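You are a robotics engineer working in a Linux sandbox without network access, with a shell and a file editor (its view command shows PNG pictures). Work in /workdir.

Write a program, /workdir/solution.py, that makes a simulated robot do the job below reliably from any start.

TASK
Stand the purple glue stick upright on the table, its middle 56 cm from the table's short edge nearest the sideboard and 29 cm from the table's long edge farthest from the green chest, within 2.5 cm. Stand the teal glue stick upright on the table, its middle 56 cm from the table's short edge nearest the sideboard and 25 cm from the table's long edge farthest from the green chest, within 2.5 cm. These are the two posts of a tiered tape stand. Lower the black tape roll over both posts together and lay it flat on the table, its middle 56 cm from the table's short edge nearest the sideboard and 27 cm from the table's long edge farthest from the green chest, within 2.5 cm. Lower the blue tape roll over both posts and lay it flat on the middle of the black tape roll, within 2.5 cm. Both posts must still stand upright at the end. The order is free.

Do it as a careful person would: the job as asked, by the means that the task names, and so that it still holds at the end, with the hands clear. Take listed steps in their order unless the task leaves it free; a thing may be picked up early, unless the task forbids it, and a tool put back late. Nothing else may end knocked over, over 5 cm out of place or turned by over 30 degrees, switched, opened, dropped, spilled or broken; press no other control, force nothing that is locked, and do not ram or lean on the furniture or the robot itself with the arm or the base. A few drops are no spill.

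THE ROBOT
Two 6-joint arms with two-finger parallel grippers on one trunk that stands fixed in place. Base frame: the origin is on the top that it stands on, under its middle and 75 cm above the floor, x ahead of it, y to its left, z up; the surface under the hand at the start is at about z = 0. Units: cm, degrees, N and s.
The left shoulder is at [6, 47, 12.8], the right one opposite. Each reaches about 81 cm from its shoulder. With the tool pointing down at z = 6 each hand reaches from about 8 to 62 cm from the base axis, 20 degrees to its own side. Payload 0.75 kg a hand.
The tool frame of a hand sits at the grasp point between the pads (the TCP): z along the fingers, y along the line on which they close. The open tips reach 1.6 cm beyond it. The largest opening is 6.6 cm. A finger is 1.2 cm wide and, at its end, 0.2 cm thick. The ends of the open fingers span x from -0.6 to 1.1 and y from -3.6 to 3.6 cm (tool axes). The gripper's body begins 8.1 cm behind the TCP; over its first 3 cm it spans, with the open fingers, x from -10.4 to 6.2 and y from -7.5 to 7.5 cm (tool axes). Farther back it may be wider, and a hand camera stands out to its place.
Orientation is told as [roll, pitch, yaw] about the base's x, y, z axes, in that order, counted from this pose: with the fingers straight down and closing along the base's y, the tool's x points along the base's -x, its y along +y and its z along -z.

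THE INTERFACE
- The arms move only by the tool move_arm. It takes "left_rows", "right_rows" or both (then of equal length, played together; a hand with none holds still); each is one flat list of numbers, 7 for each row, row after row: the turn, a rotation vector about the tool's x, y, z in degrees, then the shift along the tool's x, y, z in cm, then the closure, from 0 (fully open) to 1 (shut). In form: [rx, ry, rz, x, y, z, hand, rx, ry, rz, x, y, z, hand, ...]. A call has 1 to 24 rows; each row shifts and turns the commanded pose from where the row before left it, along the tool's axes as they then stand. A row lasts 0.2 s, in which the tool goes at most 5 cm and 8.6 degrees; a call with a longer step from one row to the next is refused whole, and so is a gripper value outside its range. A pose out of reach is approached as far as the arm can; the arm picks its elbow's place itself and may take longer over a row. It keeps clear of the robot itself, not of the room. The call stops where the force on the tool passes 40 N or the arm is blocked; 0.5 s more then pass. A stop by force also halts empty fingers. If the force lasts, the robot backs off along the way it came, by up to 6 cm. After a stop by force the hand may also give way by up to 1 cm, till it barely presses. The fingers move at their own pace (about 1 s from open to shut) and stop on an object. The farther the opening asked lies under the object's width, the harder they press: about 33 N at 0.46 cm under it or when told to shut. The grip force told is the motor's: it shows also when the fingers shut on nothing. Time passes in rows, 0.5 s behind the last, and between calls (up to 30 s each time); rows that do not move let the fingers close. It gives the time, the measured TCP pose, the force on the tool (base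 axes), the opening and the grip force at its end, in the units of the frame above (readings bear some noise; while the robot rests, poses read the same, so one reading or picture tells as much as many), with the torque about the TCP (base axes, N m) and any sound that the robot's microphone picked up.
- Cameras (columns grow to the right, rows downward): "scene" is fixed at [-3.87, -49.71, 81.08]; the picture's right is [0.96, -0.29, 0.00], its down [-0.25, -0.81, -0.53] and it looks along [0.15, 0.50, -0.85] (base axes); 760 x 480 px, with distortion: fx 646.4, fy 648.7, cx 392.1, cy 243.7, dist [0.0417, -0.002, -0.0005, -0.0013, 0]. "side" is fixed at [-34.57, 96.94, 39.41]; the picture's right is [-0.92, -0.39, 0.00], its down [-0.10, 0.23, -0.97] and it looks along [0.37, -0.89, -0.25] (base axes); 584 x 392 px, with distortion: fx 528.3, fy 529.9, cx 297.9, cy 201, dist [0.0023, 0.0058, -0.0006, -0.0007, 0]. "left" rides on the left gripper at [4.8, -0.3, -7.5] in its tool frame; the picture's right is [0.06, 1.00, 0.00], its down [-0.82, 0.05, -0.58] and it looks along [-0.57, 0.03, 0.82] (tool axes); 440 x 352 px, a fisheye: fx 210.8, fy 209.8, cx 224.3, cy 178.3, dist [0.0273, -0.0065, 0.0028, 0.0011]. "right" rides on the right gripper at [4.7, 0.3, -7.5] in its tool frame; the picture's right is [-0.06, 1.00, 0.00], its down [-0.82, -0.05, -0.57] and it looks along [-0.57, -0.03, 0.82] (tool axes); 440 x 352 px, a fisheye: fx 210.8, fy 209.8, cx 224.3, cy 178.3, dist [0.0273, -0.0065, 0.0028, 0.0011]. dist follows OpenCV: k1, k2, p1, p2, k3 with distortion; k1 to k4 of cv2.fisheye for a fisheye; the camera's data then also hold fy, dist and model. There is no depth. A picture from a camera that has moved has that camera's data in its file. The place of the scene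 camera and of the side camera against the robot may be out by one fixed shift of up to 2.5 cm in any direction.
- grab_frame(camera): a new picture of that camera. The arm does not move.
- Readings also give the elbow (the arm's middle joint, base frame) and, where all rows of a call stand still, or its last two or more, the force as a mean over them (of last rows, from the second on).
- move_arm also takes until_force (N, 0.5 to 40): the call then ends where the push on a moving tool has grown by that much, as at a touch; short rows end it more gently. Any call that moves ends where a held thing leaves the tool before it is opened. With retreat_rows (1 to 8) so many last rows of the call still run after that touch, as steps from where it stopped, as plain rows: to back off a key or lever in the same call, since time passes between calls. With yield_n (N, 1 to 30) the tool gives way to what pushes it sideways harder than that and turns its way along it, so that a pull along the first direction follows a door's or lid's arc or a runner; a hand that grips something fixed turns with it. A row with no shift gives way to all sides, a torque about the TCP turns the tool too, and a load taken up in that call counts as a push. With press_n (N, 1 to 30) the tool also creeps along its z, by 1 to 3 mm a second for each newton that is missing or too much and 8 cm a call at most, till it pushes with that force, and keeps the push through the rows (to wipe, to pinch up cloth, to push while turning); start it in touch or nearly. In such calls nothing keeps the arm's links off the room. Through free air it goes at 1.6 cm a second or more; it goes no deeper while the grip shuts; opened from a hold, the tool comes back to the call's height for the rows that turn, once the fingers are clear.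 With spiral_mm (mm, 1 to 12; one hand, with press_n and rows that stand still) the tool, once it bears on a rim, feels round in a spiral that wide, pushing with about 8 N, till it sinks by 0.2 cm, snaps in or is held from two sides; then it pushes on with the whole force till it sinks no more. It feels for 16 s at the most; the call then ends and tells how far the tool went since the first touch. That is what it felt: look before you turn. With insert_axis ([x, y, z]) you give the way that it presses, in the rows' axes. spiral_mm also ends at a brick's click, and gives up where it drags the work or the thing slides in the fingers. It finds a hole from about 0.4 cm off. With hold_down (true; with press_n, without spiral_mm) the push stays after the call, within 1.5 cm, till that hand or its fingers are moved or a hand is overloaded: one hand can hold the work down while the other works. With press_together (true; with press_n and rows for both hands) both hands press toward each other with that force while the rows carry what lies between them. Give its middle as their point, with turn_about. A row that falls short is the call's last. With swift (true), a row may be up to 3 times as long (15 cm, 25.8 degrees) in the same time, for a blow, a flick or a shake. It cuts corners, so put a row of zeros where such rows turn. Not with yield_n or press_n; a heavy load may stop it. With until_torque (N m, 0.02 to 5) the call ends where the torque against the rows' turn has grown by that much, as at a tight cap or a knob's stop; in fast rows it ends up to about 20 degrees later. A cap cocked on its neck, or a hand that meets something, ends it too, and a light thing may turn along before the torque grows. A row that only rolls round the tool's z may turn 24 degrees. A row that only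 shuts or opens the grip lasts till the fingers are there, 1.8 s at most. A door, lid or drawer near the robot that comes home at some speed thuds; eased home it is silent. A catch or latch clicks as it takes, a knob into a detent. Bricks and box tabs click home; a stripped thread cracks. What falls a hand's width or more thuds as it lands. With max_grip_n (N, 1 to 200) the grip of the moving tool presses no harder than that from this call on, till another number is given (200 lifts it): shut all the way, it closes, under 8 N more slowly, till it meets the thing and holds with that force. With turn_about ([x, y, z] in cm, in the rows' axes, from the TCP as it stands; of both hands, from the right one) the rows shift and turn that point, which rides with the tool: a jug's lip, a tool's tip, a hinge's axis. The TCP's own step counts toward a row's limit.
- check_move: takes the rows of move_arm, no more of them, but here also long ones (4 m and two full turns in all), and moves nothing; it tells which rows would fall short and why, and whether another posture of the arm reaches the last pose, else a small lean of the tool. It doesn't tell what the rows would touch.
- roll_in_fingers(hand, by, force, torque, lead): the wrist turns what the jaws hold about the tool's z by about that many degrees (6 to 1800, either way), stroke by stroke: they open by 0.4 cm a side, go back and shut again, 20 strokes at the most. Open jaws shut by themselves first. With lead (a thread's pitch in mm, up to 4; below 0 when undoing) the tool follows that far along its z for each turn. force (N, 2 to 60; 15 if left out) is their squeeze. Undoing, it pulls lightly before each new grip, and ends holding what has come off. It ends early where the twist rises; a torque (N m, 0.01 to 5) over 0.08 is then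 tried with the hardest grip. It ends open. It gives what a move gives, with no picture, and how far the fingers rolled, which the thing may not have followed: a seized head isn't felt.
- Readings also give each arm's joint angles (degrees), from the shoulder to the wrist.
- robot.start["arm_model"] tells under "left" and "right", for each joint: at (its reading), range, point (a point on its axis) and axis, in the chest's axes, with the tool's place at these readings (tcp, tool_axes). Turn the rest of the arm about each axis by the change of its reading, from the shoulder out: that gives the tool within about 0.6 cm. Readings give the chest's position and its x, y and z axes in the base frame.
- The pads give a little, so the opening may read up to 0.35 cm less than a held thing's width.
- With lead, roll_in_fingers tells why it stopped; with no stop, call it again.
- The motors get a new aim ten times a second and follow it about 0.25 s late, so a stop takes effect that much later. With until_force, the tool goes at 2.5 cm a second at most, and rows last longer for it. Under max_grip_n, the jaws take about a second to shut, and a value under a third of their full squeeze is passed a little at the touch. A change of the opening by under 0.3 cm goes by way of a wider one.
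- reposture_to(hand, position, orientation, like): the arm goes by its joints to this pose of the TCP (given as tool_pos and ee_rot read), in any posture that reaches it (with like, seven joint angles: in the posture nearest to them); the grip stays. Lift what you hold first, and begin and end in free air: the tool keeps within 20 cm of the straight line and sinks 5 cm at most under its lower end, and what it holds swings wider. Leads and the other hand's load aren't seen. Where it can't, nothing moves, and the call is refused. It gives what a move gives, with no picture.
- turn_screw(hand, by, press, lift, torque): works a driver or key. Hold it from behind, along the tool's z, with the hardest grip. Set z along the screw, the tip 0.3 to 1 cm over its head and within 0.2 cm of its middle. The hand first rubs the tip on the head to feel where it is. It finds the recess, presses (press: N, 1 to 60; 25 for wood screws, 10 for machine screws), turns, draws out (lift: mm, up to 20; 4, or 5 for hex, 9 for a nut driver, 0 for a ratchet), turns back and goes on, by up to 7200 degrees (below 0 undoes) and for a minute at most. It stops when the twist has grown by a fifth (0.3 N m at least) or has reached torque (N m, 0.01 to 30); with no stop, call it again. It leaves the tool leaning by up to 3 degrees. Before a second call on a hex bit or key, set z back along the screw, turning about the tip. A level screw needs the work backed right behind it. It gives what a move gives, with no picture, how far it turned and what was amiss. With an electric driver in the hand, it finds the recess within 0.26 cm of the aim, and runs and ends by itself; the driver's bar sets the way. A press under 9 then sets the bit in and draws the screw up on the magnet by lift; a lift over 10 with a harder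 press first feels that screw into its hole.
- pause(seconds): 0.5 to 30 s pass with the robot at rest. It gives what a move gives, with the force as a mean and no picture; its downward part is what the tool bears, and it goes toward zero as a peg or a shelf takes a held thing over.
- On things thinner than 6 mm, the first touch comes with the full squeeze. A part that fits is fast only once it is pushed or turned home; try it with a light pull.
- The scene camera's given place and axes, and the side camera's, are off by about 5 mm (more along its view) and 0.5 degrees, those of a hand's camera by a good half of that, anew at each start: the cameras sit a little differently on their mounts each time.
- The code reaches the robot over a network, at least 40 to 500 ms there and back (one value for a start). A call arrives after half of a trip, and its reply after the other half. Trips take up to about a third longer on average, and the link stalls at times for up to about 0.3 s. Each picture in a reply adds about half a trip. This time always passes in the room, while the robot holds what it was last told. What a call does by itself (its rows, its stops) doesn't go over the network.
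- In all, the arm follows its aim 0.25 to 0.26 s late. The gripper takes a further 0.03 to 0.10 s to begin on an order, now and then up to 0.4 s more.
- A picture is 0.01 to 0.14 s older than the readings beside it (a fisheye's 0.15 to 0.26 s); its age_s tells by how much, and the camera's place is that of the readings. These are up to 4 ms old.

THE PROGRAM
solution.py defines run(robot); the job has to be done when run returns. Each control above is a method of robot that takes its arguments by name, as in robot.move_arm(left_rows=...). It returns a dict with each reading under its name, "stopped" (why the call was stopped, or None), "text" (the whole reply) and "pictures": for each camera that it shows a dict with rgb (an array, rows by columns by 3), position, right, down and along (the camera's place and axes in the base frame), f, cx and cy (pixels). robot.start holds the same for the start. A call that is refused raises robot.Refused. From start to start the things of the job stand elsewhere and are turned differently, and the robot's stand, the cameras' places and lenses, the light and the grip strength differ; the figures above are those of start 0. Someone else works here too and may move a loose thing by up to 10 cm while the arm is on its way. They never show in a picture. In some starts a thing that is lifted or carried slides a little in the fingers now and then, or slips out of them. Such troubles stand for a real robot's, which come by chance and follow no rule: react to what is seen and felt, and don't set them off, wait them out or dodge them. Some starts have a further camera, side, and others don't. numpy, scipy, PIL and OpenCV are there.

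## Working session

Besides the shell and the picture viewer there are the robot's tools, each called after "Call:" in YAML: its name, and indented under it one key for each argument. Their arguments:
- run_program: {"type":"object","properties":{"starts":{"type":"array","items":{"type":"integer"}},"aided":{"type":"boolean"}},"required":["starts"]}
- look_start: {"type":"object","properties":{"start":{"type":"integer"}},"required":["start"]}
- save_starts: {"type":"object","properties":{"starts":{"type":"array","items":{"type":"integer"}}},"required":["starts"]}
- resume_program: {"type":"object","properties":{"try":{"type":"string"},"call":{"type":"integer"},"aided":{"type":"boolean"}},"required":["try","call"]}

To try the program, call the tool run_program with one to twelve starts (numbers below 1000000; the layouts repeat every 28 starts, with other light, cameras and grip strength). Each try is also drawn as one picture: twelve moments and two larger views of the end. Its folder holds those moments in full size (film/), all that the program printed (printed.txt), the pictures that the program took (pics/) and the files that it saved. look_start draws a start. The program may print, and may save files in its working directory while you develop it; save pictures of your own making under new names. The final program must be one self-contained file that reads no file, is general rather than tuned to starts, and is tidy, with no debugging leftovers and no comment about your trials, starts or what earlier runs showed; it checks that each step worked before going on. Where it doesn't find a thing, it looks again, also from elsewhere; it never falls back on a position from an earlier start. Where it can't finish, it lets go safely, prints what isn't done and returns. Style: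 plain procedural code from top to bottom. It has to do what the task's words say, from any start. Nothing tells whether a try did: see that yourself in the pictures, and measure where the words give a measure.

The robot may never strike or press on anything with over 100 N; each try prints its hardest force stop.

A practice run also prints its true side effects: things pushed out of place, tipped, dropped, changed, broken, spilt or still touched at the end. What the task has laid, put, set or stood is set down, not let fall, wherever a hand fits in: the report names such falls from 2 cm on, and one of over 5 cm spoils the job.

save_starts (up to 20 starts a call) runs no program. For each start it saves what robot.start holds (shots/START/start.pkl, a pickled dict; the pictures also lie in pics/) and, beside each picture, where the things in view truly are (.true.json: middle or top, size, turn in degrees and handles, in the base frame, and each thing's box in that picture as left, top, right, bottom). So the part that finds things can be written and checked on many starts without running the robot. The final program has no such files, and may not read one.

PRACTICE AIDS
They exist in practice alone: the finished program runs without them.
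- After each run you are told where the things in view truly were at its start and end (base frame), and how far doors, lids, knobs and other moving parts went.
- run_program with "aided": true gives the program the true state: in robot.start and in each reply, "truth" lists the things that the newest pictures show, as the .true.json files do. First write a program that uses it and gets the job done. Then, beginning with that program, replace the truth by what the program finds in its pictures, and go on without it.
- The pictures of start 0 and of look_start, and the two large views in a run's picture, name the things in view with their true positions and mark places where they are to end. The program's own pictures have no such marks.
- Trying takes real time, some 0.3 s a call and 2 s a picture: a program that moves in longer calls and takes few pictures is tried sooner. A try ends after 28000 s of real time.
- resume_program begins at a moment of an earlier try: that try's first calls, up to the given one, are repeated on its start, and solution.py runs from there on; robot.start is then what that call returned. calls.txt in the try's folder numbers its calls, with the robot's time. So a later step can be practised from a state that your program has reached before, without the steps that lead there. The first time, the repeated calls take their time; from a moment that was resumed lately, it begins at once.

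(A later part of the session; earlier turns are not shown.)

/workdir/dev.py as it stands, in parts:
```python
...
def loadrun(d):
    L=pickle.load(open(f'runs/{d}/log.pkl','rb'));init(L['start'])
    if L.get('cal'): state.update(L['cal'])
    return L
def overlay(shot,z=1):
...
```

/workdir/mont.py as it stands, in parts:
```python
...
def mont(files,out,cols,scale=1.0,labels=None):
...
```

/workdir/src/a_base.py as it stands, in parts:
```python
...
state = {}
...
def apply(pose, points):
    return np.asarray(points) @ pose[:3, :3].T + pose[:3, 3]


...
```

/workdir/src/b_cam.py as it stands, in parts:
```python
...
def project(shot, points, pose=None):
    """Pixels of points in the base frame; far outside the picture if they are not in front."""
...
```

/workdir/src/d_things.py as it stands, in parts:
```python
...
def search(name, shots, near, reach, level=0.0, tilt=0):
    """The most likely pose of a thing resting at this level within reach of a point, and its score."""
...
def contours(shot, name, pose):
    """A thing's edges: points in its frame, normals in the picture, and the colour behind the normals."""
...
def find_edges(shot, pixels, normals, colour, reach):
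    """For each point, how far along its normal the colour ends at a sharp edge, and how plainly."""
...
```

```bash
cd /workdir && cat src/e_plan.py src/f_moves.py
```

```text
# ---------------------------------------------------------------- where the hand fits

# The robot's pole and arm bases as upright cylinders: x, y, radius, height.
ROBOT_PARTS = np.array([(0, 0, 5, 11), (0, 0, 2, 100), (6, 47, 11, 3), (6, -47, 11, 3), (6, 47, 7, 20), (6, -47, 7, 20)])
CLUTTER_HEIGHT = 8.5
SAFE_HEIGHT = 11.3  # what is carried this high clears everything on the table
BODY = np.array([[x, y, z] for x in np.linspace(-10.4, 6.2, 7) for y in np.linspace(-7.5, 7.5, 7) for z in (-8.1, -11.1)]
                + [[x, y, z] for x in (-4, 0, 4) for y in (-4, 0, 4) for z in (-15, -19, -23)])


def approach_opening(name):
    return 4.5 if name in STICKS else 3.4


def hand_points(opening):
    sections = [[np.interp(-z, [-row[0] for row in FINGER], column) for column in zip(*FINGER)]
                for z in np.linspace(1.6, -8, 9)]
    return np.concatenate([BODY, finger_points(opening, -1, sections), finger_points(opening, 1, sections)])


def thing_points(name):
    return np.concatenate([ring(THINGS[name]["radius"], z, 16) for z in np.linspace(0, THINGS[name]["height"], 4)])


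def cylinders_of(name):
    pose, radius = state["poses"][name], THINGS[name]["radius"]
    axis = apply(pose, np.outer(np.linspace(0, THINGS[name]["height"], 6), UP))
    return np.c_[axis[:, :2], np.full(6, radius), axis[:, 2] + radius * np.sin(np.radians(tilt_of(pose)))]


def clearance(points, cylinders):
    distances = np.maximum(gap(points[:, None], cylinders) - cylinders[:, 2], points[:, 2:] - cylinders[:, 3])
    return distances.min(initial=99.0)


def crowding(points, name):
    """A cost for these points coming near anything but the thing itself; 0 with room to spare."""
    clutter = state["clutter"][gap(state["clutter"], points.mean(0)) < 22]
    clutter = np.c_[clutter[:, :2], np.tile([0.5, CLUTTER_HEIGHT], (len(clutter), 1))]
    others = np.concatenate([cylinders_of(other) for other in THINGS if other != name])
    return (3 * max(0, 3.5 - clearance(points, ROBOT_PARTS)) ** 2
            + 2 * max(0, 2 - clearance(points, others)) ** 2
            + 1 * max(0, 1.5 - clearance(points, clutter)) ** 2)


def stretch(hand, pose):
    """A cost that is 0 well within the arm's reach and about 4 at its limit."""
    distance = np.linalg.norm(pose[:3, 3] - 20 * pose[:3, 2] - state[hand]["points"][1])
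    return (max(0.0, distance - 50) / 5) ** 2


def aligned(pose, own_axis, direction):
    """The pose after the least turn that brings an axis, given in its own frame, to this direction."""
    axis = pose[:3, :3] @ own_axis
    angle = np.degrees(np.arccos(np.clip(axis @ direction, -1, 1)))
    return nudged(pose, np.r_[0, 0, 0, angle * unit(np.cross(axis, direction))])


def raised(pose, points):
    """The pose lifted until these points of the tool's frame are at the safe height."""
    return shifted(pose, max(0, SAFE_HEIGHT - apply(pose, points)[:, 2].min()) * UP)


def grips(name):
    """Tool poses that hold the thing: a roll by its wall on the tool's +y side, a stick by its cap."""
    pose = state["poses"][name]
    if name in STICKS and tilt_of(pose) > 45:
        for lean, side in ((35, 1), (45, 1), (30, -1), (15, -1)):
            fingers = -np.cos(np.radians(lean)) * UP - np.sin(np.radians(lean)) * unit(pose[:3, 2] * [1, 1, 0])
            closing = side * unit(np.cross(UP, pose[:3, 2]))
            tool = frame(apply(pose, 7 * UP), np.c_[np.cross(closing, fingers), closing, fingers])
            yield tool @ frame([-0.2, 0, -1.0])
        return
    wall = (THINGS[name]["radius"] + HOLE_RADIUS) / 2
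    for yaw in range(-180, 180, 15):
        tool = aligned(tool_pose(apply(pose, THINGS[name]["height"] * UP), yaw), -UP, pose[:3, 2])
        yield tool @ frame([-0.2, 0, 1.8] if name in STICKS else [-0.2, wall, 0.4])


def placing_pose(held, spot, like):
    """The tool's pose, turned about as like is, that sets the held thing level on this spot."""
    tool = aligned(like, held[:3, 2], UP)
    return shifted(tool, spot - (tool @ held)[:3, 3])


def plan(name, spot, turns=None):
    """The hand, the thing's pose in it and its pose at the end for taking a thing to a spot, or None.

    turns are those of the hand about the vertical that may be used; None sets it down closing along y.
    """
    points, options = hand_points(approach_opening(name)), []
    for grip in grips(name):
        held = np.linalg.inv(grip) @ state["poses"][name]
        grip_cost = crowding(apply(grip, points), name) + np.linalg.norm(change_between(tool_pose(UP), grip)[3:]) / 90
        for turn in [0] if turns is None else turns:
            end = placing_pose(held, spot, tool_pose(UP) if turns is None else nudged(grip, np.r_[np.zeros(5), turn]))
            cost = grip_cost + (0 if turns is None else crowding(apply(end, points), name) + abs(turn) / 90)
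            options += [(cost + stretch(hand, grip) + stretch(hand, end), hand, grip, held, end) for hand in HANDS]
    for cost, hand, grip, held, end in sorted(options, key=lambda option: option[0]):
        load = np.concatenate([points, apply(held, thing_points(name))])
        poses = (grip, grip @ frame(-8 * UP), raised(grip, load), end, raised(end, load))
        if (all(stretch(hand, pose) < 4 and clearance(apply(pose, points), ROBOT_PARTS) > 1 for pose in poses)
                and all(solve_joints(hand, pose) is not None for pose in poses)):
            note("plan", name, hand, "cost", cost, "grip", grip[:3, 3], change_between(tool_pose(UP), grip)[3:], "end", end[:3, 3], change_between(tool_pose(UP), end)[3:])
            return hand, held, end
    return None


def plan_aside(name):
    """A plan that sets the thing down on bare cloth, off the stand's place but within easy reach of it."""
    goal, radius = state["goals"]["black"], THINGS[name]["radius"]
    others = np.concatenate([ROBOT_PARTS, *(cylinders_of(other) for other in THINGS if other != name)])
    spots = []
    for spot in GRID[::14, ::14].reshape(-1, 3):
        if 6 < spot[0] < 40 and 10 + radius < gap(spot, goal) < 36:
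            room = min(gap(spot, state["clutter"]).min(), clearance(spot[None], others)) - radius
            reach = min(stretch(hand, tool_pose(spot + 13 * UP)) + stretch(hand, tool_pose(goal + 13 * UP)) for hand in HANDS)
            if room > 1:
                spots.append((max(0, 6 - room) + reach + gap(spot, state["poses"][name][:3, 3]) / 10, *spot))
    turns = range(-180, 180, 30) if tilt_of(state["poses"][name]) > 45 else (0, -45, 45)
    for _, *spot in sorted(spots)[:40:3]:
        found = plan(name, np.array(spot), turns)
        if found:
            return found
    raise Trouble(f"no hand can move the {THINGS[name]['title']}")


# ---------------------------------------------------------------- handling

def look(hand):
    """A hand picture; its place on the map also corrects what is known of the hand's pose."""
    shot = grab(hand)
    match = "table" in state and (register(shot, 6, 2) or register(shot, 14, 5))
    if match:
        state[hand]["drift"] = shot["drift"]
    note("look", len(state["keep"]), hand, len(match[0]) if match else 0, "drift", shot["drift"], "at", true_pose(hand)[:3, 3]); state["keep"].append(shot)
    return shot


def travel(hand, pose, load=np.zeros((0, 3))):
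    """Up to the safe height and across to above the pose, round the robot's pole if it is in the way."""
    points = np.concatenate([hand_points(read_opening(hand)), load])
    now = true_pose(hand)
    start, end = raised(now, points), raised(pose, points)
    if start[2, 3] > now[2, 3] + 0.7:
        move(hand, start, 1.5)
    way = change_between(start, end)
    room = [clearance(apply(nudged(start, share * way), points), ROBOT_PARTS) for share in np.linspace(0, 1, 12)]
    if min(room) < min(3.5, room[0] - 0.3, room[-1] - 0.3):
        angles = [np.degrees(np.arctan2(p[1, 3], p[0, 3])) for p in (start, end)]
        note("detour", room)
        for share, like in ((0, start), (0.5, start), (1, end)):
            place = max(20 if share == 0.5 else 18, gap(like[:3, 3], UP)) * heading(np.interp(share, [0, 1], angles))
            move(hand, frame(place + like[2, 3] * UP, like[:3, :3]))
    move(hand, end)


def park(hand):
    pose = tool_pose([33, 47 * SIDE[hand], 28])
    if gap(true_pose(hand)[:3, 3], pose[:3, 3]) > 4:
        travel(hand, pose)


def confirm(name, shot):
    """Measure a thing again where it is thought to rest."""
    old = state["poses"][name]
    pose, quality = fit([shot], name, old, resting_slack(old))
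    note("confirm", name, pose[:3, 3], "moved", gap(pose[:3, 3], old[:3, 3]), "q", quality); shot.setdefault("fits", []).append((name, pose))
    if quality < 0.45 or gap(pose[:3, 3], old[:3, 3]) > 1.0:
        raise Trouble(f"the {THINGS[name]['title']} isn't where it was")
    state["poses"][name] = pose


def holds(hand):
    return state[hand]["closure"] == 1 and 1.1 < read_opening(hand) < 3.0


def measure_held(hand, name, held):
    """The thing's pose in the fingers as the camera sees it now, for it may have slid."""
    if not holds(hand):
        raise Trouble(f"the {THINGS[name]['title']} isn't in the fingers")
    shot = look(hand)
    expected = hand_pose(shot) @ held
    pose, quality = fit([shot], name, expected, [0.3, 0.3, 0.2, 1, 1, 1e-3], 0.3)
    for slide in (0, 0.8) if quality < 0.7 else ():
        other, better = fit([shot], name, shifted(expected, -slide * UP), [0.7, 0.7, 0.7, 8, 8, 1e-3])
        if better > quality + 0.05:
            pose, quality = other, better
    note("held", name, (np.linalg.inv(hand_pose(shot)) @ pose)[:3, 3], (np.linalg.inv(hand_pose(shot)) @ pose)[:3, 2], "world", pose[:3, 3], pose[:3, 2], "q", quality, "opening", read_opening(hand)); shot.setdefault("fits", []).append((name, pose))
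    if quality < 0.35:
        raise Trouble(f"the {THINGS[name]['title']} doesn't sit in the fingers as it should")
    state["poses"][name] = pose
    return np.linalg.inv(hand_pose(shot)) @ pose, shot


def pick(hand, name, held):
    """Close the fingers on a thing, watching it all the way; gives its pose in them."""
    def grip(back):
        return state["poses"][name] @ np.linalg.inv(held) @ frame(-back * UP)

    set_opening(hand, approach_opening(name))
    travel(hand, grip(8))
    move(hand, grip(8))
    for back in (3.5, 0):
        confirm(name, look(hand))
        if not creep(hand, grip(back), 1.5):
            raise Trouble(f"the fingers met something on the way to the {THINGS[name]['title']}")
    confirm(name, look(hand))
    if np.linalg.norm(change_between(true_pose(hand), grip(0))[:3]) > 0.35:
        settle(hand, grip(0), 0.3)
    taken = np.linalg.inv(true_pose(hand)) @ state["poses"][name]
    set_opening(hand, 0)
    return measure_held(hand, name, taken)[0]


def withdraw(hand, load=np.zeros((0, 3))):
    """Straight up to the safe height."""
    creep(hand, raised(true_pose(hand), np.concatenate([hand_points(FULL_OPENING), load])), 2.5)


def release(hand, name):
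    """A roll leaves the inner finger little room beside the posts."""
    set_opening(hand, approach_opening(name) if name in STICKS else read_opening(hand) + 0.9)


def lay(hand, name, held, end, spot, over_posts):
    """Carry the held thing to its spot and set it down."""
    def above(height):
        return shifted(placing_pose(held, spot, end), height * UP)

    withdraw(hand, apply(held, thing_points(name)))
    held, _ = measure_held(hand, name, held)
    view = np.array([-1.0, 1.5, 0.3]) * over_posts  # from here the posts show through the hole
    travel(hand, shifted(above(SAFE_HEIGHT - spot[2]), view), apply(held, thing_points(name)))
    held, shot = measure_held(hand, name, held)
    if over_posts:
        for post in STICKS:
            confirm(post, shot)
        spot = np.r_[roll_place()[0][:2], spot[2]]
    settle(hand, above(SAFE_HEIGHT - 0.5 - spot[2]), 0.35)
    for height, step in [(8.5 - spot[2], 0.8)] * over_posts + [(1.2, 1.5)]:
        if not creep(hand, above(height), step):
            raise Trouble(f"the {THINGS[name]['title']} met something on the way down")
        held, _ = measure_held(hand, name, held)
    creep(hand, above(-0.35), 0.8)
    state["poses"][name] = frame([*(true_pose(hand) @ held)[:2, 3], spot[2]])


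def transfer(name, hand, held, end, over_posts=False):
    """Take a thing to where the plan has it. If that fails while it is held, it is put back."""
    spot, origin = (end @ held)[:3, 3], state["poses"][name]
    for other in HANDS:
        if other != hand:
            park(other)
    try:
        held = pick(hand, name, held)
        lay(hand, name, held, end, spot, over_posts)
    except Trouble:
        if holds(hand):
            load, back = apply(held, thing_points(name)), origin @ np.linalg.inv(held)
            if gap(true_pose(hand)[:3, 3], back[:3, 3]) > 1.5:
                withdraw(hand, load)
                travel(hand, back, load)
            creep(hand, back, 1.0)
            state["poses"][name] = origin
        raise
    finally:
        if holds(hand):
            release(hand, name)
        withdraw(hand)
    confirm(name, look(hand))
```

```bash
cd /workdir && cat src/z_main.py build.py shim.py dev.py ed.py ev.sh
```

```text
# ---------------------------------------------------------------- the job

# Goals from the table's long edge and from its short edge.
GOALS = {"purple": (29, 56, 0), "teal": (25, 56, 0), "black": (27, 56, 0)}
POST_SPACING = np.array([3.0, 0, 0])  # a little closer than the goals, so that the rolls pass with room
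POST_OFFSET = np.array([0, -0.5, 0])  # leaves room for a finger between the posts and the roll's wall
# Hand poses for a survey: x, y, z, yaw.
VIEWS = {"right": [(22, -28, 22, 0), (22, -10, 22, 0), (21, 0, 18, 0), (20, -14, 19, -70), (10, -20, 20, 90), (42, -50, 22, 0)],
         "left": [(20, 26, 22, 0), (10, 22, 20, -90), (20, 8, 20, 0), (20, 8, 18, 70)]}
ROUNDS = 12


def survey(variant):
    """Picture the table from above and from both hands, and find everything on it."""
    for hand in HANDS:
        park(hand)
        set_opening(hand, FULL_OPENING)
    shots = [grab("scene")]
    note("survey", variant); state["keep"].append(shots[0])
    for hand in HANDS:
        for x, y, z, yaw in VIEWS[hand]:
            travel(hand, tool_pose([x + 3 * (variant % 3), y + 2 * (variant % 3) * SIDE[hand], z], yaw - 12 * (variant % 2)))
            shots.append(look(hand))
        park(hand)
    if "table" not in state:
        calibrate(shots[0], shots[1:])
        balance_colours(shots)
        state["table"] = find_corner(shots[1:])
        state["goals"] = {name: apply(state["table"], goal) for name, goal in GOALS.items()}
        note("goal", state["goals"]["black"], turn_of(state["table"]))
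    missing = []
    for name in ("blue", "black", *STICKS):
        if name == "black" and rests_at("blue", THINGS["black"]["height"]):
            if gap(place_of("blue"), state["poses"].get(name, frame(UP))[:3, 3]) > 2.5:
                state["poses"][name] = frame(place_of("blue") * [1, 1, 0])
            continue
        pose = find(name, shots)
        if pose is None:
            missing.append(THINGS[name]["title"])
            state["poses"].pop(name, None)
        else:
            state["poses"][name] = pose
    if missing:
        raise Trouble("not found: " + ", ".join(missing))
    clutter = find_clutter(shots)
    for name in THINGS:
        clutter = clutter[gap(clutter[:, None], cylinders_of(name)).min(1) > THINGS[name]["radius"] + 3]
    state["clutter"] = clutter


def place_of(name):
    return state["poses"][name][:3, 3]


def rests_at(name, level):
    return name in state["poses"] and tilt_of(state["poses"][name]) < 1 and abs(place_of(name)[2] - level) < 0.3


def roll_place():
    """The middle for a roll that leaves the posts most room, from its wall and the finger in it; and that room."""
    posts = np.array([place_of(name) for name in STICKS])
    steps = np.arange(-2, 2, 0.05)
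    middles = posts.mean(0) + np.stack(np.meshgrid(steps, steps, [0]), -1).reshape(-1, 1, 3)
    to_wall = HOLE_RADIUS - THINGS["teal"]["radius"] - gap(middles, posts)
    to_finger = (middles - posts)[..., 1] - 0.5
    room = np.minimum(to_wall, to_finger).min(1)
    return middles[room.argmax(), 0], room.max()


def is_done(name):
    if name in STICKS:
        return rests_at(name, 0) and gap(place_of(name), state["goals"][name]) < 1.9
    below = STICKS if name == "black" else ["black"]
    return (all(is_done(other) for other in below) and rests_at(name, THINGS["black"]["height"] * (name == "blue"))
            and all(gap(place_of(name), place_of(post)) < HOLE_RADIUS - 0.8 for post in STICKS)
            and gap(place_of(name), state["goals"][name] if name == "black" else place_of("black")) < 2.0)


def next_step():
    """The thing to place next and its spot."""
    if all(is_done(name) for name in STICKS) and roll_place()[1] > 0.3:
        if is_done("black"):
            return "blue", roll_place()[0] + THINGS["black"]["height"] * UP
        return "black", roll_place()[0]
    spot = state["goals"]["black"] + POST_OFFSET + POST_SPACING / 2
    if rests_at("purple", 0) and gap(place_of("purple"), spot) < 0.7:
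        return "teal", place_of("purple") - POST_SPACING
    return "purple", spot


def uncovered(name):
    """The thing itself, or the roll that has to go before it can be taken."""
    points = apply(state["poses"][name], thing_points(name))
    for roll in ROLLS:
        near = roll != name and clearance(points, cylinders_of(roll)) < (1.5 if name in STICKS else -0.5)
        if near and (not rests_at(name, 0) if name in STICKS else place_of(roll)[2] > place_of(name)[2] + 0.5):
            return uncovered(roll)
    return name


def take_step():
    """Place the next thing, or first clear away what is in its way."""
    name, spot = next_step()
    note("==== step", name, spot)
    needed = thing_points(name) + spot
    if name in ROLLS:
        needed = np.concatenate([needed, needed + [0, 2.5, 0]])
    later = list(THINGS)[list(THINGS).index(name) + 1:]
    in_the_way = [other for other in later if clearance(needed, cylinders_of(other)) < 1.5]
    first = uncovered(in_the_way[-1] if in_the_way else name)
    found = first == name and tilt_of(state["poses"][name]) <= 45 and plan(name, spot)
    if found:
        transfer(name, *found, over_posts=name in ROLLS)
    else:
        transfer(first, *plan_aside(first))


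def run(robot):
    state.clear()
    state.update({"robot": robot, "reply": robot.start, "poses": {}, "scene error": np.zeros(6)})
    note("start"); state["keep"] = []
    for hand in HANDS:
        state[hand] = read_arm(robot.start, hand)
    for attempt in range(ROUNDS):
        try:
            survey(attempt)
            if is_done("blue"):
                print("The tape stand is built.")
                return
            for _ in range(10 if attempt < ROUNDS - 1 else 0):
                if not is_done("blue"):
                    take_step()
        except (Trouble, robot.Refused) as trouble:
            note("TROUBLE", trouble)
            print(f"Looking again: {trouble}")
    for hand in HANDS:
        park(hand)
    print("Not done:", ", ".join(THINGS[name]["title"] for name in THINGS if "goals" not in state or not is_done(name)))
import sys,glob,re
parts=sorted(glob.glob('src/[a-y]_*.py'))+[sys.argv[1] if len(sys.argv)>1 and sys.argv[1]!='final' else 'src/z_main.py']
s=''.join(open(p).read() for p in parts)
if 'final' in sys.argv:
    s=''.join(l for l in s.splitlines(True) if not re.match(r'\s*note\(',l))
else: s+=open('shim.py').read()
open('solution.py','w').write(s)


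# ======== dev shim
import pickle as _pk, time as _tm, traceback as _tb
_SEEN=set(); _LOG=[]; _NOTES=[]
def note(*a):
    _NOTES.append(f"[{len(_LOG)} t={state.get('reply',{}).get('time_s')}] "+' '.join(np.array2string(np.asarray(x),precision=2,suppress_small=True,max_line_width=200) if isinstance(x,(np.ndarray,np.floating,float)) else str(x) for x in a))
class _Rec:
    def __init__(s,r): s._r=r; s.start=r.start; s.Refused=r.Refused
    def __getattr__(s,n):
        f=getattr(s._r,n)
        def g(**k):
            o=f(**k); _LOG.append((n,k,o))
            if n=='grab_frame' and o.get('truth'):
                o['pictures'][k['camera']]['truth']=o['truth']
                T=[(t['name'][0],*t['centre'],t['tilt']) for t in o['truth'] if t['name'] in('glue stick','duct tape','masking tape')]
                T=[t for t in T if t not in _SEEN]; _SEEN.update(T)
                if T: note('    truth',*T)
            if o.get('stopped'): note('STOPPED',o['stopped'],'|',o['text'][:300].replace('\n','; '))
            if 'sound' in o.get('text','') or 'heard' in o.get('text',''): note('SOUND',[l for l in o['text'].split('\n') if 'sound' in l or 'heard' in l])
            return o
        return g
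_run=run
def run(robot):
    try: _run(_Rec(robot))
    except BaseException:
        note(_tb.format_exc()); print(_tb.format_exc()[-400:])
    finally:
        _pk.dump({'start':robot.start,'calls':_LOG,'keep':[{k:v for k,v in s.items() if k!='colours'} for s in state.get('keep',[])],'cal':{k:v for k,v in state.items() if k not in('robot','keep')}},open('log.pkl','wb')); open('notes.txt','w').write('\n'.join(_NOTES)+'\n')
import glob,pickle,numpy as np,cv2,json,time
np.set_printoptions(precision=2,suppress=True,linewidth=200)
from mont import mont
VERB=[True]
def note(*a):
    if VERB[0]: print(*a)
exec(''.join(open(p).read() for p in sorted(glob.glob('src/[a-y]_*.py'))))
def init(start):
    state.clear();state.update(reply=start); state["scene error"]=np.zeros(6)
    for h in HANDS: state[h]=read_arm(start,h)
def draw(shot,name,pose,im=None,z=2):
    if im is None: im=cv2.resize(shot['rgb'][...,::-1].copy(),None,fx=z,fy=z,interpolation=cv2.INTER_CUBIC)
    for pts,n,c in contours(shot,name,pose):
        for u,v in project(shot,apply(pose,pts)): cv2.circle(im,(int(round((u+.5)*z-.5)),int(round((v+.5)*z-.5))),1,(0,255,255),-1) if u>-100 else 0
    return im
def named(things):
    T={}
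    st=[t for t in things if t['name']=='glue stick']
    for t in things:
        if t['name']=='duct tape':T['black']=t
        if t['name']=='masking tape':T['blue']=t
        if t['name']=='work table':T['table']=t
    T['sticks']=st
    return T
def loadrun(d):
    L=pickle.load(open(f'runs/{d}/log.pkl','rb'));init(L['start'])
    if L.get('cal'): state.update(L['cal'])
    return L
def overlay(shot,z=1):
    im=cv2.resize(shot['rgb'][...,::-1].copy(),None,fx=z,fy=z,interpolation=cv2.INTER_CUBIC)
    for n,P in shot.get('fits',[]):
        for pts,_,c in contours(shot,n,P):
            for u,v in project(shot,apply(P,pts)):
                u,v=int(round((u+.5)*z-.5)),int(round((v+.5)*z-.5))
                if 0<=u<im.shape[1] and 0<=v<im.shape[0]: im[v:v+1+(z>1),u:u+1+(z>1)]=(0,255,255)
    return im
def sub(path,old,new,n=1):
    path='src/'+path;s=open(path).read(); assert s.count(old)==n,(path,old,s.count(old)); open(path,'w').write(s.replace(old,new))
#!/bin/bash
# key events of a run
for d in "$@"; do echo "## $d"; grep -v "creep\|settle\|look \|guess\|refined\|calibrate\|mount\|corner" runs/$d/notes.txt | grep -B${B:-2} -A${A:-0} "TROUBLE\|SOUND\|Traceback" | sed -e 's/| time_s.*//' -e 's/  */ /g' | cut -c1-190; done
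```

```bash
cd /workdir && ./ev.sh 008_start0 008_start3 008_start9 008_start14 2>&1 | cut -c1-170; cat mont.py; nproc; free -g
```

```text
## 008_start0
[122 t=168.4] held black [ 0.22 -4.76 4.22] [-0. 0. -1.] world [ 12.17 -27.49 -0.01] [0. 0. 1.] q 0.83 opening 1.93
[124 t=170.1] STOPPED stopped in row 3 (right hand): the held thing left the tool; the commanded pose is now the measured one 
[128 t=175.4] TROUBLE stopped in row 3 (right hand): the held thing left the tool
--
[349 t=465.9] plan teal right cost 1.25 grip [15.23 -6.61 7.91] [ 5.8 -0.05 0. ] end [15.27 -6.6 7.9 ] [0. 0. 0.]
[354 t=475.5] confirm teal [15. -5.77 0.06] moved 0.06 q 0.44
[355 t=476.8] TROUBLE the teal glue stick isn't where it was
## 008_start3
[160 t=210.6] truth ('m', 7.3, 11.6, 1.3, 0)
[160 t=210.6] confirm blue [14.97 10.61 0. ] moved 0. q 0.
[165 t=215.9] TROUBLE the blue tape roll isn't where it was
--
[342 t=457.6] plan teal right cost 1.06 grip [15.79 -6.72 7.9 ] [4.95 0.03 0. ] end [15.95 -6.67 7.9 ] [-0. -0. 0.]
[347 t=467.7] confirm teal [15.53 -5.93 0.04] moved 0.12 q 0.45
[348 t=469.3] TROUBLE the teal glue stick isn't where it was
--
[432 t=584.0] confirm blue [ 17.88 -23.51 0. ] moved 0.09 q 0.49
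[435 t=586.4] confirm blue [ 17.86 -23.49 0. ] moved 0.03 q 0.32
[441 t=593.8] TROUBLE the blue tape roll isn't where it was
--
[484 t=662.8] held blue [ 0.02 -4.68 1.91] [-0. 0. -1.] world [ 18.13 -23.55 0.2 ] [-0. 0. 1.] q 0.92 opening 1.64
[487 t=665.6] STOPPED stopped in row 1 (right hand): the held thing left the tool; the commanded pose is now the measured one 
[491 t=671.0] TROUBLE stopped in row 1 (right hand): the held thing left the tool
--
[559 t=768.2] plan teal right cost 1.32 grip [15.78 -6.62 7.87] [-5.49 1.41 0. ] end [15.91 -6.7 7.9 ] [0. 0. 0.]
[564 t=778.4] confirm teal [15.3 -7.51 0.03] moved 0.15 q 0.42
[565 t=779.8] TROUBLE the teal glue stick isn't where it was
--
[605 t=849.2] held black [ 0.28 -4.63 4. ] [-0.01 -0. -1. ] world [32.73 -1.91 0.06] [ 0. -0. 1.] q 0.84 opening 1.7
[608 t=851.9] STOPPED stopped in row 3 (left hand): the held thing left the tool; the commanded pose is now the measured one 
[610 t=855.5] TROUBLE stopped in row 3 (left hand): the held thing left the tool
## 008_start9
[130 t=172.4] confirm purple [ 18.94 -11.74 0. ] moved 0.03 q 0.8
[130 t=172.4] confirm teal [ 15.9 -11.86 0. ] moved 0.12 q 0.43
[150 t=193.7] TROUBLE the teal glue stick isn't where it was
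--
[184 t=258.7] truth ('d', 11.7, -28.0, 2.4, 0)
[184 t=258.7] confirm black [ 6.73 -27.4 0. ] moved 0.16 q 0.3
[188 t=263.1] TROUBLE the black tape roll isn't where it was
--
[237 t=341.4] confirm purple [ 18.95 -11.8 0. ] moved 0.08 q 0.77
[237 t=341.4] confirm teal [ 15.9 -11.77 0. ] moved 0. q 0.
[256 t=362.1] TROUBLE the teal glue stick isn't where it was
--
[305 t=438.2] confirm purple [ 18.96 -11.74 0. ] moved 0.04 q 0.65
[305 t=438.2] confirm teal [ 15.83 -11.89 0. ] moved 0.12 q 0.33
[325 t=459.0] TROUBLE the teal glue stick isn't where it was
--
[373 t=536.1] confirm purple [ 18.96 -11.76 0. ] moved 0.05 q 0.8
[373 t=536.1] confirm teal [ 15.89 -11.75 0. ] moved 0. q 0.
[392 t=556.9] TROUBLE the teal glue stick isn't where it was
--
[442 t=631.4] confirm purple [ 18.91 -11.83 0. ] moved 0.13 q 0.59
[442 t=631.4] confirm teal [ 15.9 -11.77 0. ] moved 0. q 0.
[462 t=652.8] TROUBLE the teal glue stick isn't where it was
## 008_start14
[115 t=150.5] confirm black [ 19.46 -34.15 0. ] moved 0.09 q 0.58
[119 t=153.8] confirm black [ 19.49 -34.32 -0. ] moved 0.17 q 0.33
[123 t=159.0] TROUBLE the black tape roll isn't where it was
--
[223 t=284.6] confirm purple [ 18.48 -11.41 -0. ] moved 0.13 q 0.37
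[224 t=285.8] detour [np.float64(7.657896915222761), np.float64(5.688448646341243), np.float64(3.7954982115889315), np.float64(1.948696641656488), np.float64(0.6421868743
[246 t=308.1] TROUBLE the purple glue stick isn't where it was
--
[281 t=370.0] truth ('m', 7.6, 14.1, 1.3, 0)
[281 t=370.0] confirm blue [ 1.27 14.68 0. ] moved 0.87 q 0.07
[286 t=375.8] TROUBLE the blue tape roll isn't where it was
--
[340 t=458.2] confirm purple [ 18.51 -11.26 -0. ] moved 0. q 0.
[341 t=459.6] detour [np.float64(7.756234998120144), np.float64(6.098127129701812), np.float64(4.66976455047233), np.float64(3.546230207544152), np.float64(2.405842888332
[363 t=481.1] TROUBLE the purple glue stick isn't where it was
import sys,cv2,numpy as np
def mont(files,out,cols,scale=1.0,labels=None):
    ims=[cv2.imread(f) if isinstance(f,str) else f for f in files]
    h=max(i.shape[0] for i in ims);w=max(i.shape[1] for i in ims)
    rows=(len(ims)+cols-1)//cols
    M=np.zeros((rows*h,cols*w,3),np.uint8)
    for k,i in enumerate(ims):
        i=np.ascontiguousarray(i).copy()
        cv2.putText(i,str(labels[k]) if labels else str(k),(5,22),0,0.7,(0,255,255),2)
        M[k//cols*h:k//cols*h+i.shape[0],k%cols*w:k%cols*w+i.shape[1]]=i
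    if scale!=1: M=cv2.resize(M,None,fx=scale,fy=scale,interpolation=cv2.INTER_AREA if scale<1 else cv2.INTER_CUBIC)
    cv2.imwrite(out,M)
if __name__=='__main__':
    for b in range(0,28,9):
        r=list(range(b,b+9))
        mont([f'shots/{s}/pics/000_scene.png' for s in r],f'tmp/scene_{b}.png',3,0.85,r)
2
               total        used        free      shared  buff/cache   available
Mem:               3           0           3           0           0           3
Swap:              0           0           0
```

```bash
cd /workdir && cat > t10.py <<'E'
import sys,re
from dev import *
# show shots with low-quality confirms
ims=[];labs=[]
for d in sys.argv[1:]:
    L=loadrun(d); last=None
    for l in open(f'runs/{d}/notes.txt'):
        m=re.search(r'look (\d+)',l)
        if m: last=int(m.group(1))
        m=re.search(r'(confirm|held) (\w+) .* q ([\d.]+)',l)
        if m and float(m.group(3))<0.55:
            ims.append(overlay(L['keep'][last],1)); labs.append(f"{d[9:]}/{last} {m.group(2)} {m.group(3)}")
print(labs)
mont(ims[:12],'tmp/a.png',4,1,labs[:12])
if len(ims)>12: mont(ims[12:24],'tmp/b.png',4,1,labs[12:24])
E
python3 t10.py 008_start0 008_start3 008_start9 008_start14
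```

```text
['0/47 teal 0.45', '0/87 teal 0.44', '0/104 teal 0.53', '3/32 teal 0.48', '3/37 blue 0.', '3/51 blue 0.49', '3/85 teal 0.45', '3/107 blue 0.49', '3/108 blue 0.32', '3/122 blue 0.54', '3/143 teal 0.42', '9/32 teal 0.43', '9/45 black 0.3', '9/62 teal 0.', '9/79 teal 0.33', '9/96 teal 0.', '9/113 teal 0.', '9/130 teal 0.46', '9/139 teal 0.49', '14/29 black 0.33', '14/43 black 0.45', '14/46 teal 0.49', '14/55 purple 0.37', '14/68 blue 0.07', '14/85 purple 0.', '14/102 purple 0.53', '14/102 teal 0.49']
```

View /workdir/tmp/a.png

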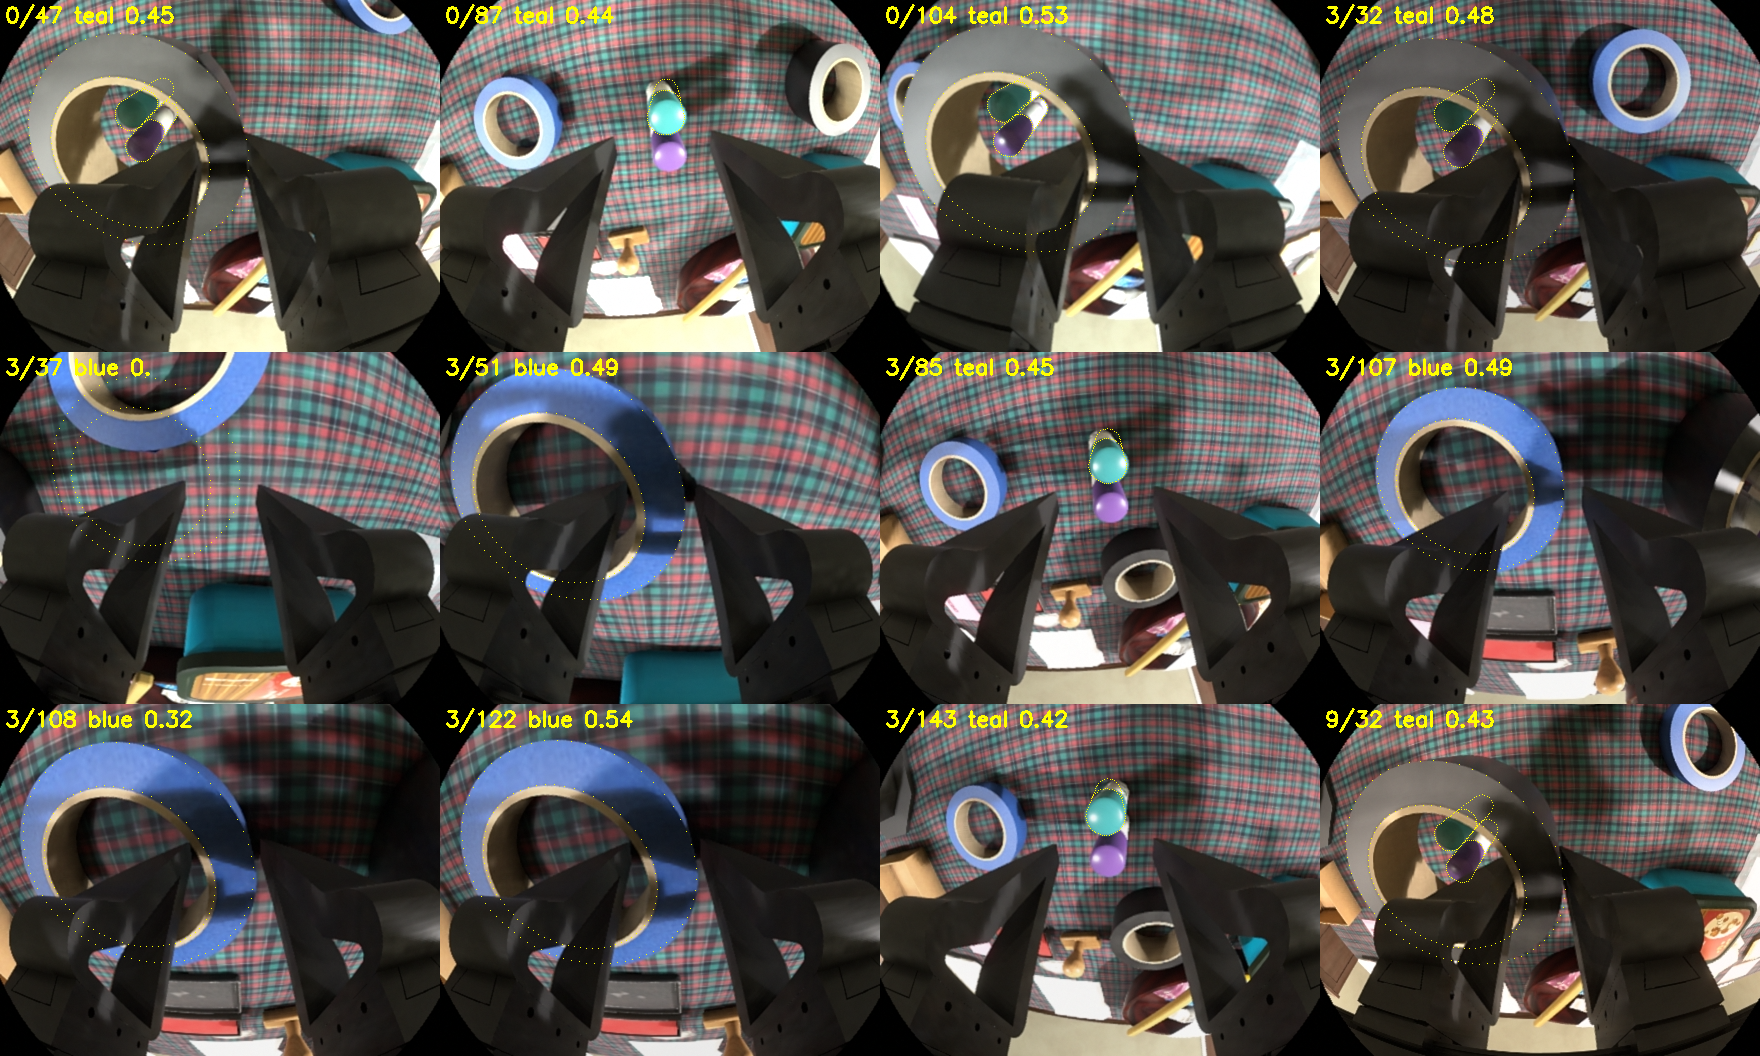

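View /workdir/tmp/b.png

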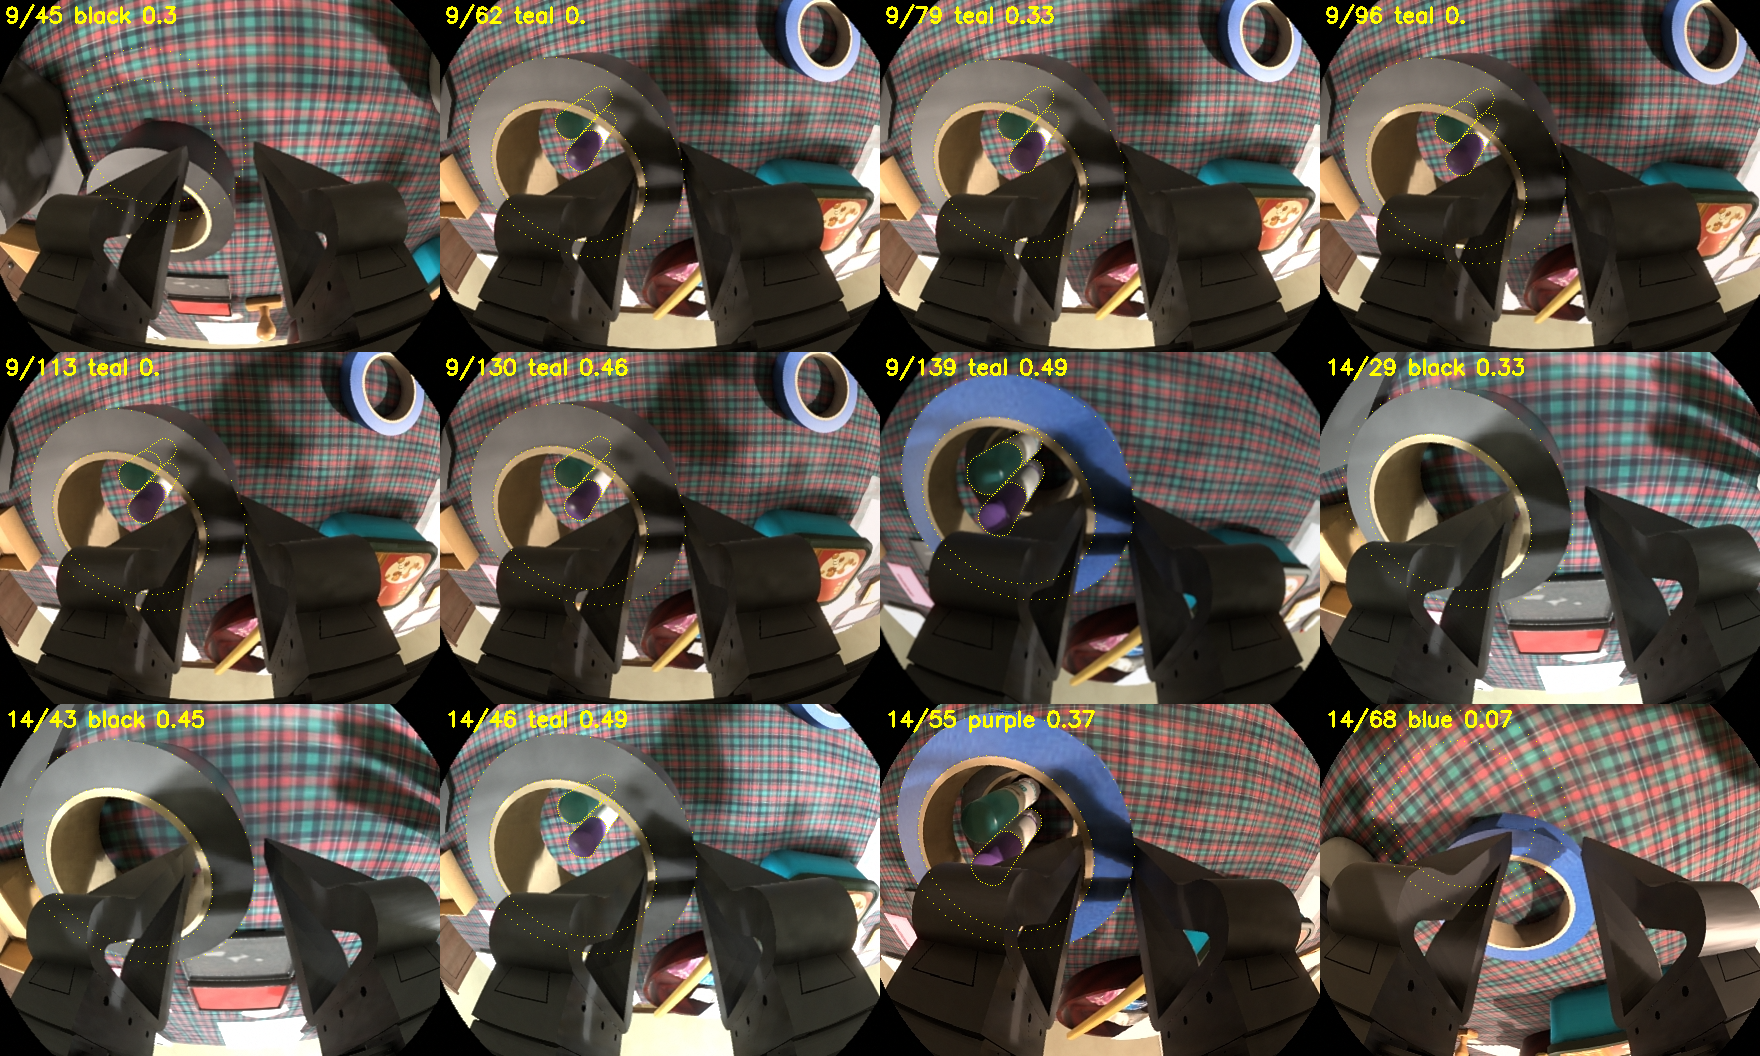

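```bash
cd /workdir && cat > t11.py <<'E'
import sys
from dev import *
L=loadrun('008_start3'); 
ims=[]
for d,k in (('008_start3',108),('008_start14',29),('008_start3',51),('008_start14',43)):
    L=loadrun(d); s=L['keep'][k]; n,P=s['fits'][0]
    state['poses']={n:P}
    z=2;im=cv2.resize(s['rgb'][...,::-1].copy(),None,fx=z,fy=z,interpolation=cv2.INTER_CUBIC)
    for pts,nr,c in contours(s,n,P):
        px=project(s,apply(P,pts)); off,st,cl=find_edges(s,px,nr,c,4)
        print(d,k,np.round(off[cl],1),'\n',np.round(st[cl],1))
        for (u,v),o,a,b in zip(px,off,st,cl):
            if b: cv2.circle(im,(int(u*z+.5),int(v*z+.5)),2,(0,255,0) if a>.25 and abs(o)<1.3 else (0,255,255) if a>.25 else (0,0,255),-1)
    ims.append(im[:560,:640])
mont(ims,'tmp/a.png',2)
E
python3 t11.py | cut -c1-260
```

```text
008_start3 108 [-4.  -4.  -4.  -4.  -3.  -3.5 -3.  -2.  -2.  -1.5 -1.  -1.  -0.5  0.5  0.5  0.5  1.   1.5  1.5  2.   2.   2.   2.   1.5  2.   1.5  1.5  1.   1.   0.5  0.   0.  -0.5 -0.5 -1.  -1.  -1.5 -2.  -2.
 -2.5 -2.5 -3.  -3.  -3.  -3.  -3.5 -3.5] 
 [4.5 4.6 4.2 5.1 2.7 2.3 2.7 2.7 2.7 1.9 3.  4.8 5.7 5.3 3.6 2.7 3.  3.  3.7 3.2 3.3 2.3 2.8 3.5 4.  5.2 4.5 5.1 5.  4.7 3.7 3.  4.  4.5 5.4 4.7 4.1 3.7 3.6 3.9 3.4 3.9 4.4 3.5 3.4 3.4 3.1]
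008_start3 108 [ 4.   4.   4.   4.   4.   4.   4.   4.   4.   4.   3.5  3.   3.5  2.  -3.   2.   3.   4.   0.5  0.   0.   0.   0.5  0.5  0.   0.   0.   0.   0.5  0.   0.5  1.   1.   1.   1.5  1.5  2.5  2.   2.
  2.5  2.5  2.5  3.   3.   3.5  3.   3.5  3.   3.5  3.5 -1. ] 
 [2.9 3.1 1.4 1.6 2.7 2.6 1.4 1.9 2.2 3.2 5.6 4.8 2.4 1.3 0.2 3.5 4.3 2.7 3.7 3.4 1.1 0.2 0.3 0.6 1.9 2.3 2.7 8.3 6.9 5.7 6.2 4.5 7.5 6.1 7.5 6.7 5.2 7.  7.  5.7 4.3 6.8 6.4 3.6 4.2 6.  4.2 5.6 6.3
 2.7 1.7]
008_start14 29 [-4.   3.   2.5  2.5  2.5  1.5  1.   1.5  1.   1.   0.   0.  -0.5 -1.  -1.5 -1.5 -1.5 -1.5 -1.5 -1.  -1.  -1.  -1.  -0.5 -0.5  0.   0.5  1.   1.5  1.5  2.   2.5  3.   3.   3.5  3.5  4.   4.   4.
  4.   4.   4.   4.   4.   4. ] 
 [ 0.2  9.   9.   8.6  3.1  2.5  1.3 10.1 10.4  6.   8.  10.3  2.8  2.9  3.   4.3  3.4  2.8  3.5  4.8  4.8  4.4  4.9  5.4  6.8  5.7  7.9  7.1  6.9  8.   7.4  7.2  6.4  6.5  8.5  6.5  5.8  5.4  4.8
  4.5  2.9  2.3  2.9  2.7  2.6]
008_start14 29 [-4.  -3.   1.  -4.  -4.  -3.  -3.  -3.5 -2.5 -2.5 -2.5 -2.5 -1.5 -1.5 -2.  -1.  -0.5 -1.  -1.  -4.   0.   0.   0.5  0.   0.   0.   0.   3.5 -0.5 -0.5 -1.5 -1.5 -1.5 -2.  -3.  -3.  -3.5 -3.5 -3.5
 -4.  -4.  -4.  -4.  -4.  -4.  -4.  -4.  -4.  -4.  -4.   4. ] 
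 [ 1.5  4.1  3.3  5.5  1.6  3.3  3.8  1.4  3.4  2.4  1.9  4.9  1.3  2.5  1.6  0.8  1.3  1.5  1.8  0.5  0.4  0.8  2.1  3.1  4.6  2.6  1.9  1.4  1.7  1.1  2.7  3.2 13.2  6.4  1.2  0.9  0.7  0.3  0.3
  0.5  3.7  2.7  4.3 18.3 12.7 11.5  7.9  5.2  1.   1.   0.2]
008_start3 51 [-2.  -1.5 -1.5 -1.5 -1.5 -1.  -0.5 -0.5 -0.5  0.   0.   0.5  0.5  0.5  1.   1.   1.5  1.   1.5  1.5  1.   1.   1.   1.   1.   0.   0.5  0.5 -0.5 -0.5 -1.  -1.  -1.  -1.5 -1.5 -1.5 -1.5 -2.  -2.
 -2.  -2.5 -2.  -2.5 -2.5 -2.5 -1. ] 
 [5.3 4.5 5.1 4.6 2.6 2.7 2.7 3.2 2.5 3.4 3.9 3.6 3.5 3.7 3.5 3.3 3.6 4.8 4.1 4.1 4.2 3.7 3.5 3.5 3.4 5.9 5.8 5.5 5.3 5.7 4.6 4.1 2.6 2.8 3.  3.  2.6 2.4 2.5 2.6 2.3 2.3 2.1 2.3 1.9 0. ]
008_start3 51 [ 2.   2.   2.   2.   2.   1.5  2.   1.5  1.5  1.   1.   1.5  1.   1.   1.   1.   0.5  0.5  0.  -0.5 -0.5  0.   4.   0.5  0.5  0.5  0.   0.5  0.5  1.5  1.5  2.   2.   2.   1.5 -0.5 -2.5 -3.5 -4.
  1.   2.   2.5  2.5  3.   2.5  3.   2.5  2.5 -4. ] 
 [3.  3.1 2.  3.9 4.2 2.6 2.9 1.8 2.5 3.6 6.3 1.6 2.1 5.3 4.4 4.7 1.  3.7 2.1 1.8 1.8 1.5 0.6 1.3 2.4 3.8 5.5 4.8 4.  6.4 6.9 6.9 7.9 6.4 5.2 0.2 0.1 0.1 0.1 0.5 6.2 5.9 6.1 7.6 7.5 8.6 9.4 7.9 0. ]
008_start14 43 [ 1.5  1.5  1.5  2.   1.5  1.   0.5  0.5  0.   0.   0.   0.   0.  -1.  -1.  -1.  -1.  -1.  -1.  -1.  -1.  -1.  -0.5 -0.5  0.   0.   0.5  1.   1.   1.5  1.5  2.   2.5  2.5  2.5  3.   3.   3.   3.5
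  3.5  3.5  3.   3.   3.5  2. ] 
 [10.6  9.5  9.8  2.9  3.4  1.9  7.2  6.8  3.3  3.4 12.2  8.6  6.4  2.5  3.   3.5  2.8  2.9  3.4  3.8  3.6  3.3  3.6  4.   4.6  5.9  6.   6.   6.6  7.4  5.9  6.8  6.2  7.1  5.4  5.3  5.8  5.4  4.6
  3.6  3.   3.4  3.   3.4  3.5]
008_start14 43 [-2.  -2.5 -2.  -2.  -2.5 -2.5 -2.  -1.5 -2.  -2.  -1.5 -1.  -1.5 -1.  -1.  -0.5 -0.5  0.5 -0.5 -0.5  0.   0.5  0.   0.5  0.   0.   0.   0.5 -0.5 -0.5 -1.  -1.5 -1.5 -1.  -1.5 -2.5 -2.5 -2.5 -3.
 -3.  -3.5 -3.  -3.  -3.  -3.  -3.  -3.  -3.  -3.  -3.5 -3.5 -4. ] 
 [ 1.   1.5  8.3  2.7  3.8  1.9  2.9  4.4  1.   6.   5.7  3.9  8.7  1.9  3.4  1.9  1.5  1.1  1.8  1.5  1.2  0.4  1.1  2.1  2.5  3.5  2.6  1.7  1.1  2.   1.5  1.8  3.1  8.3  7.3  0.8  0.9  0.9  0.5
  0.4  0.4  2.8  2.   2.4 13.6 13.2 11.7  9.2  6.4  1.6  1.9  0.1]
```

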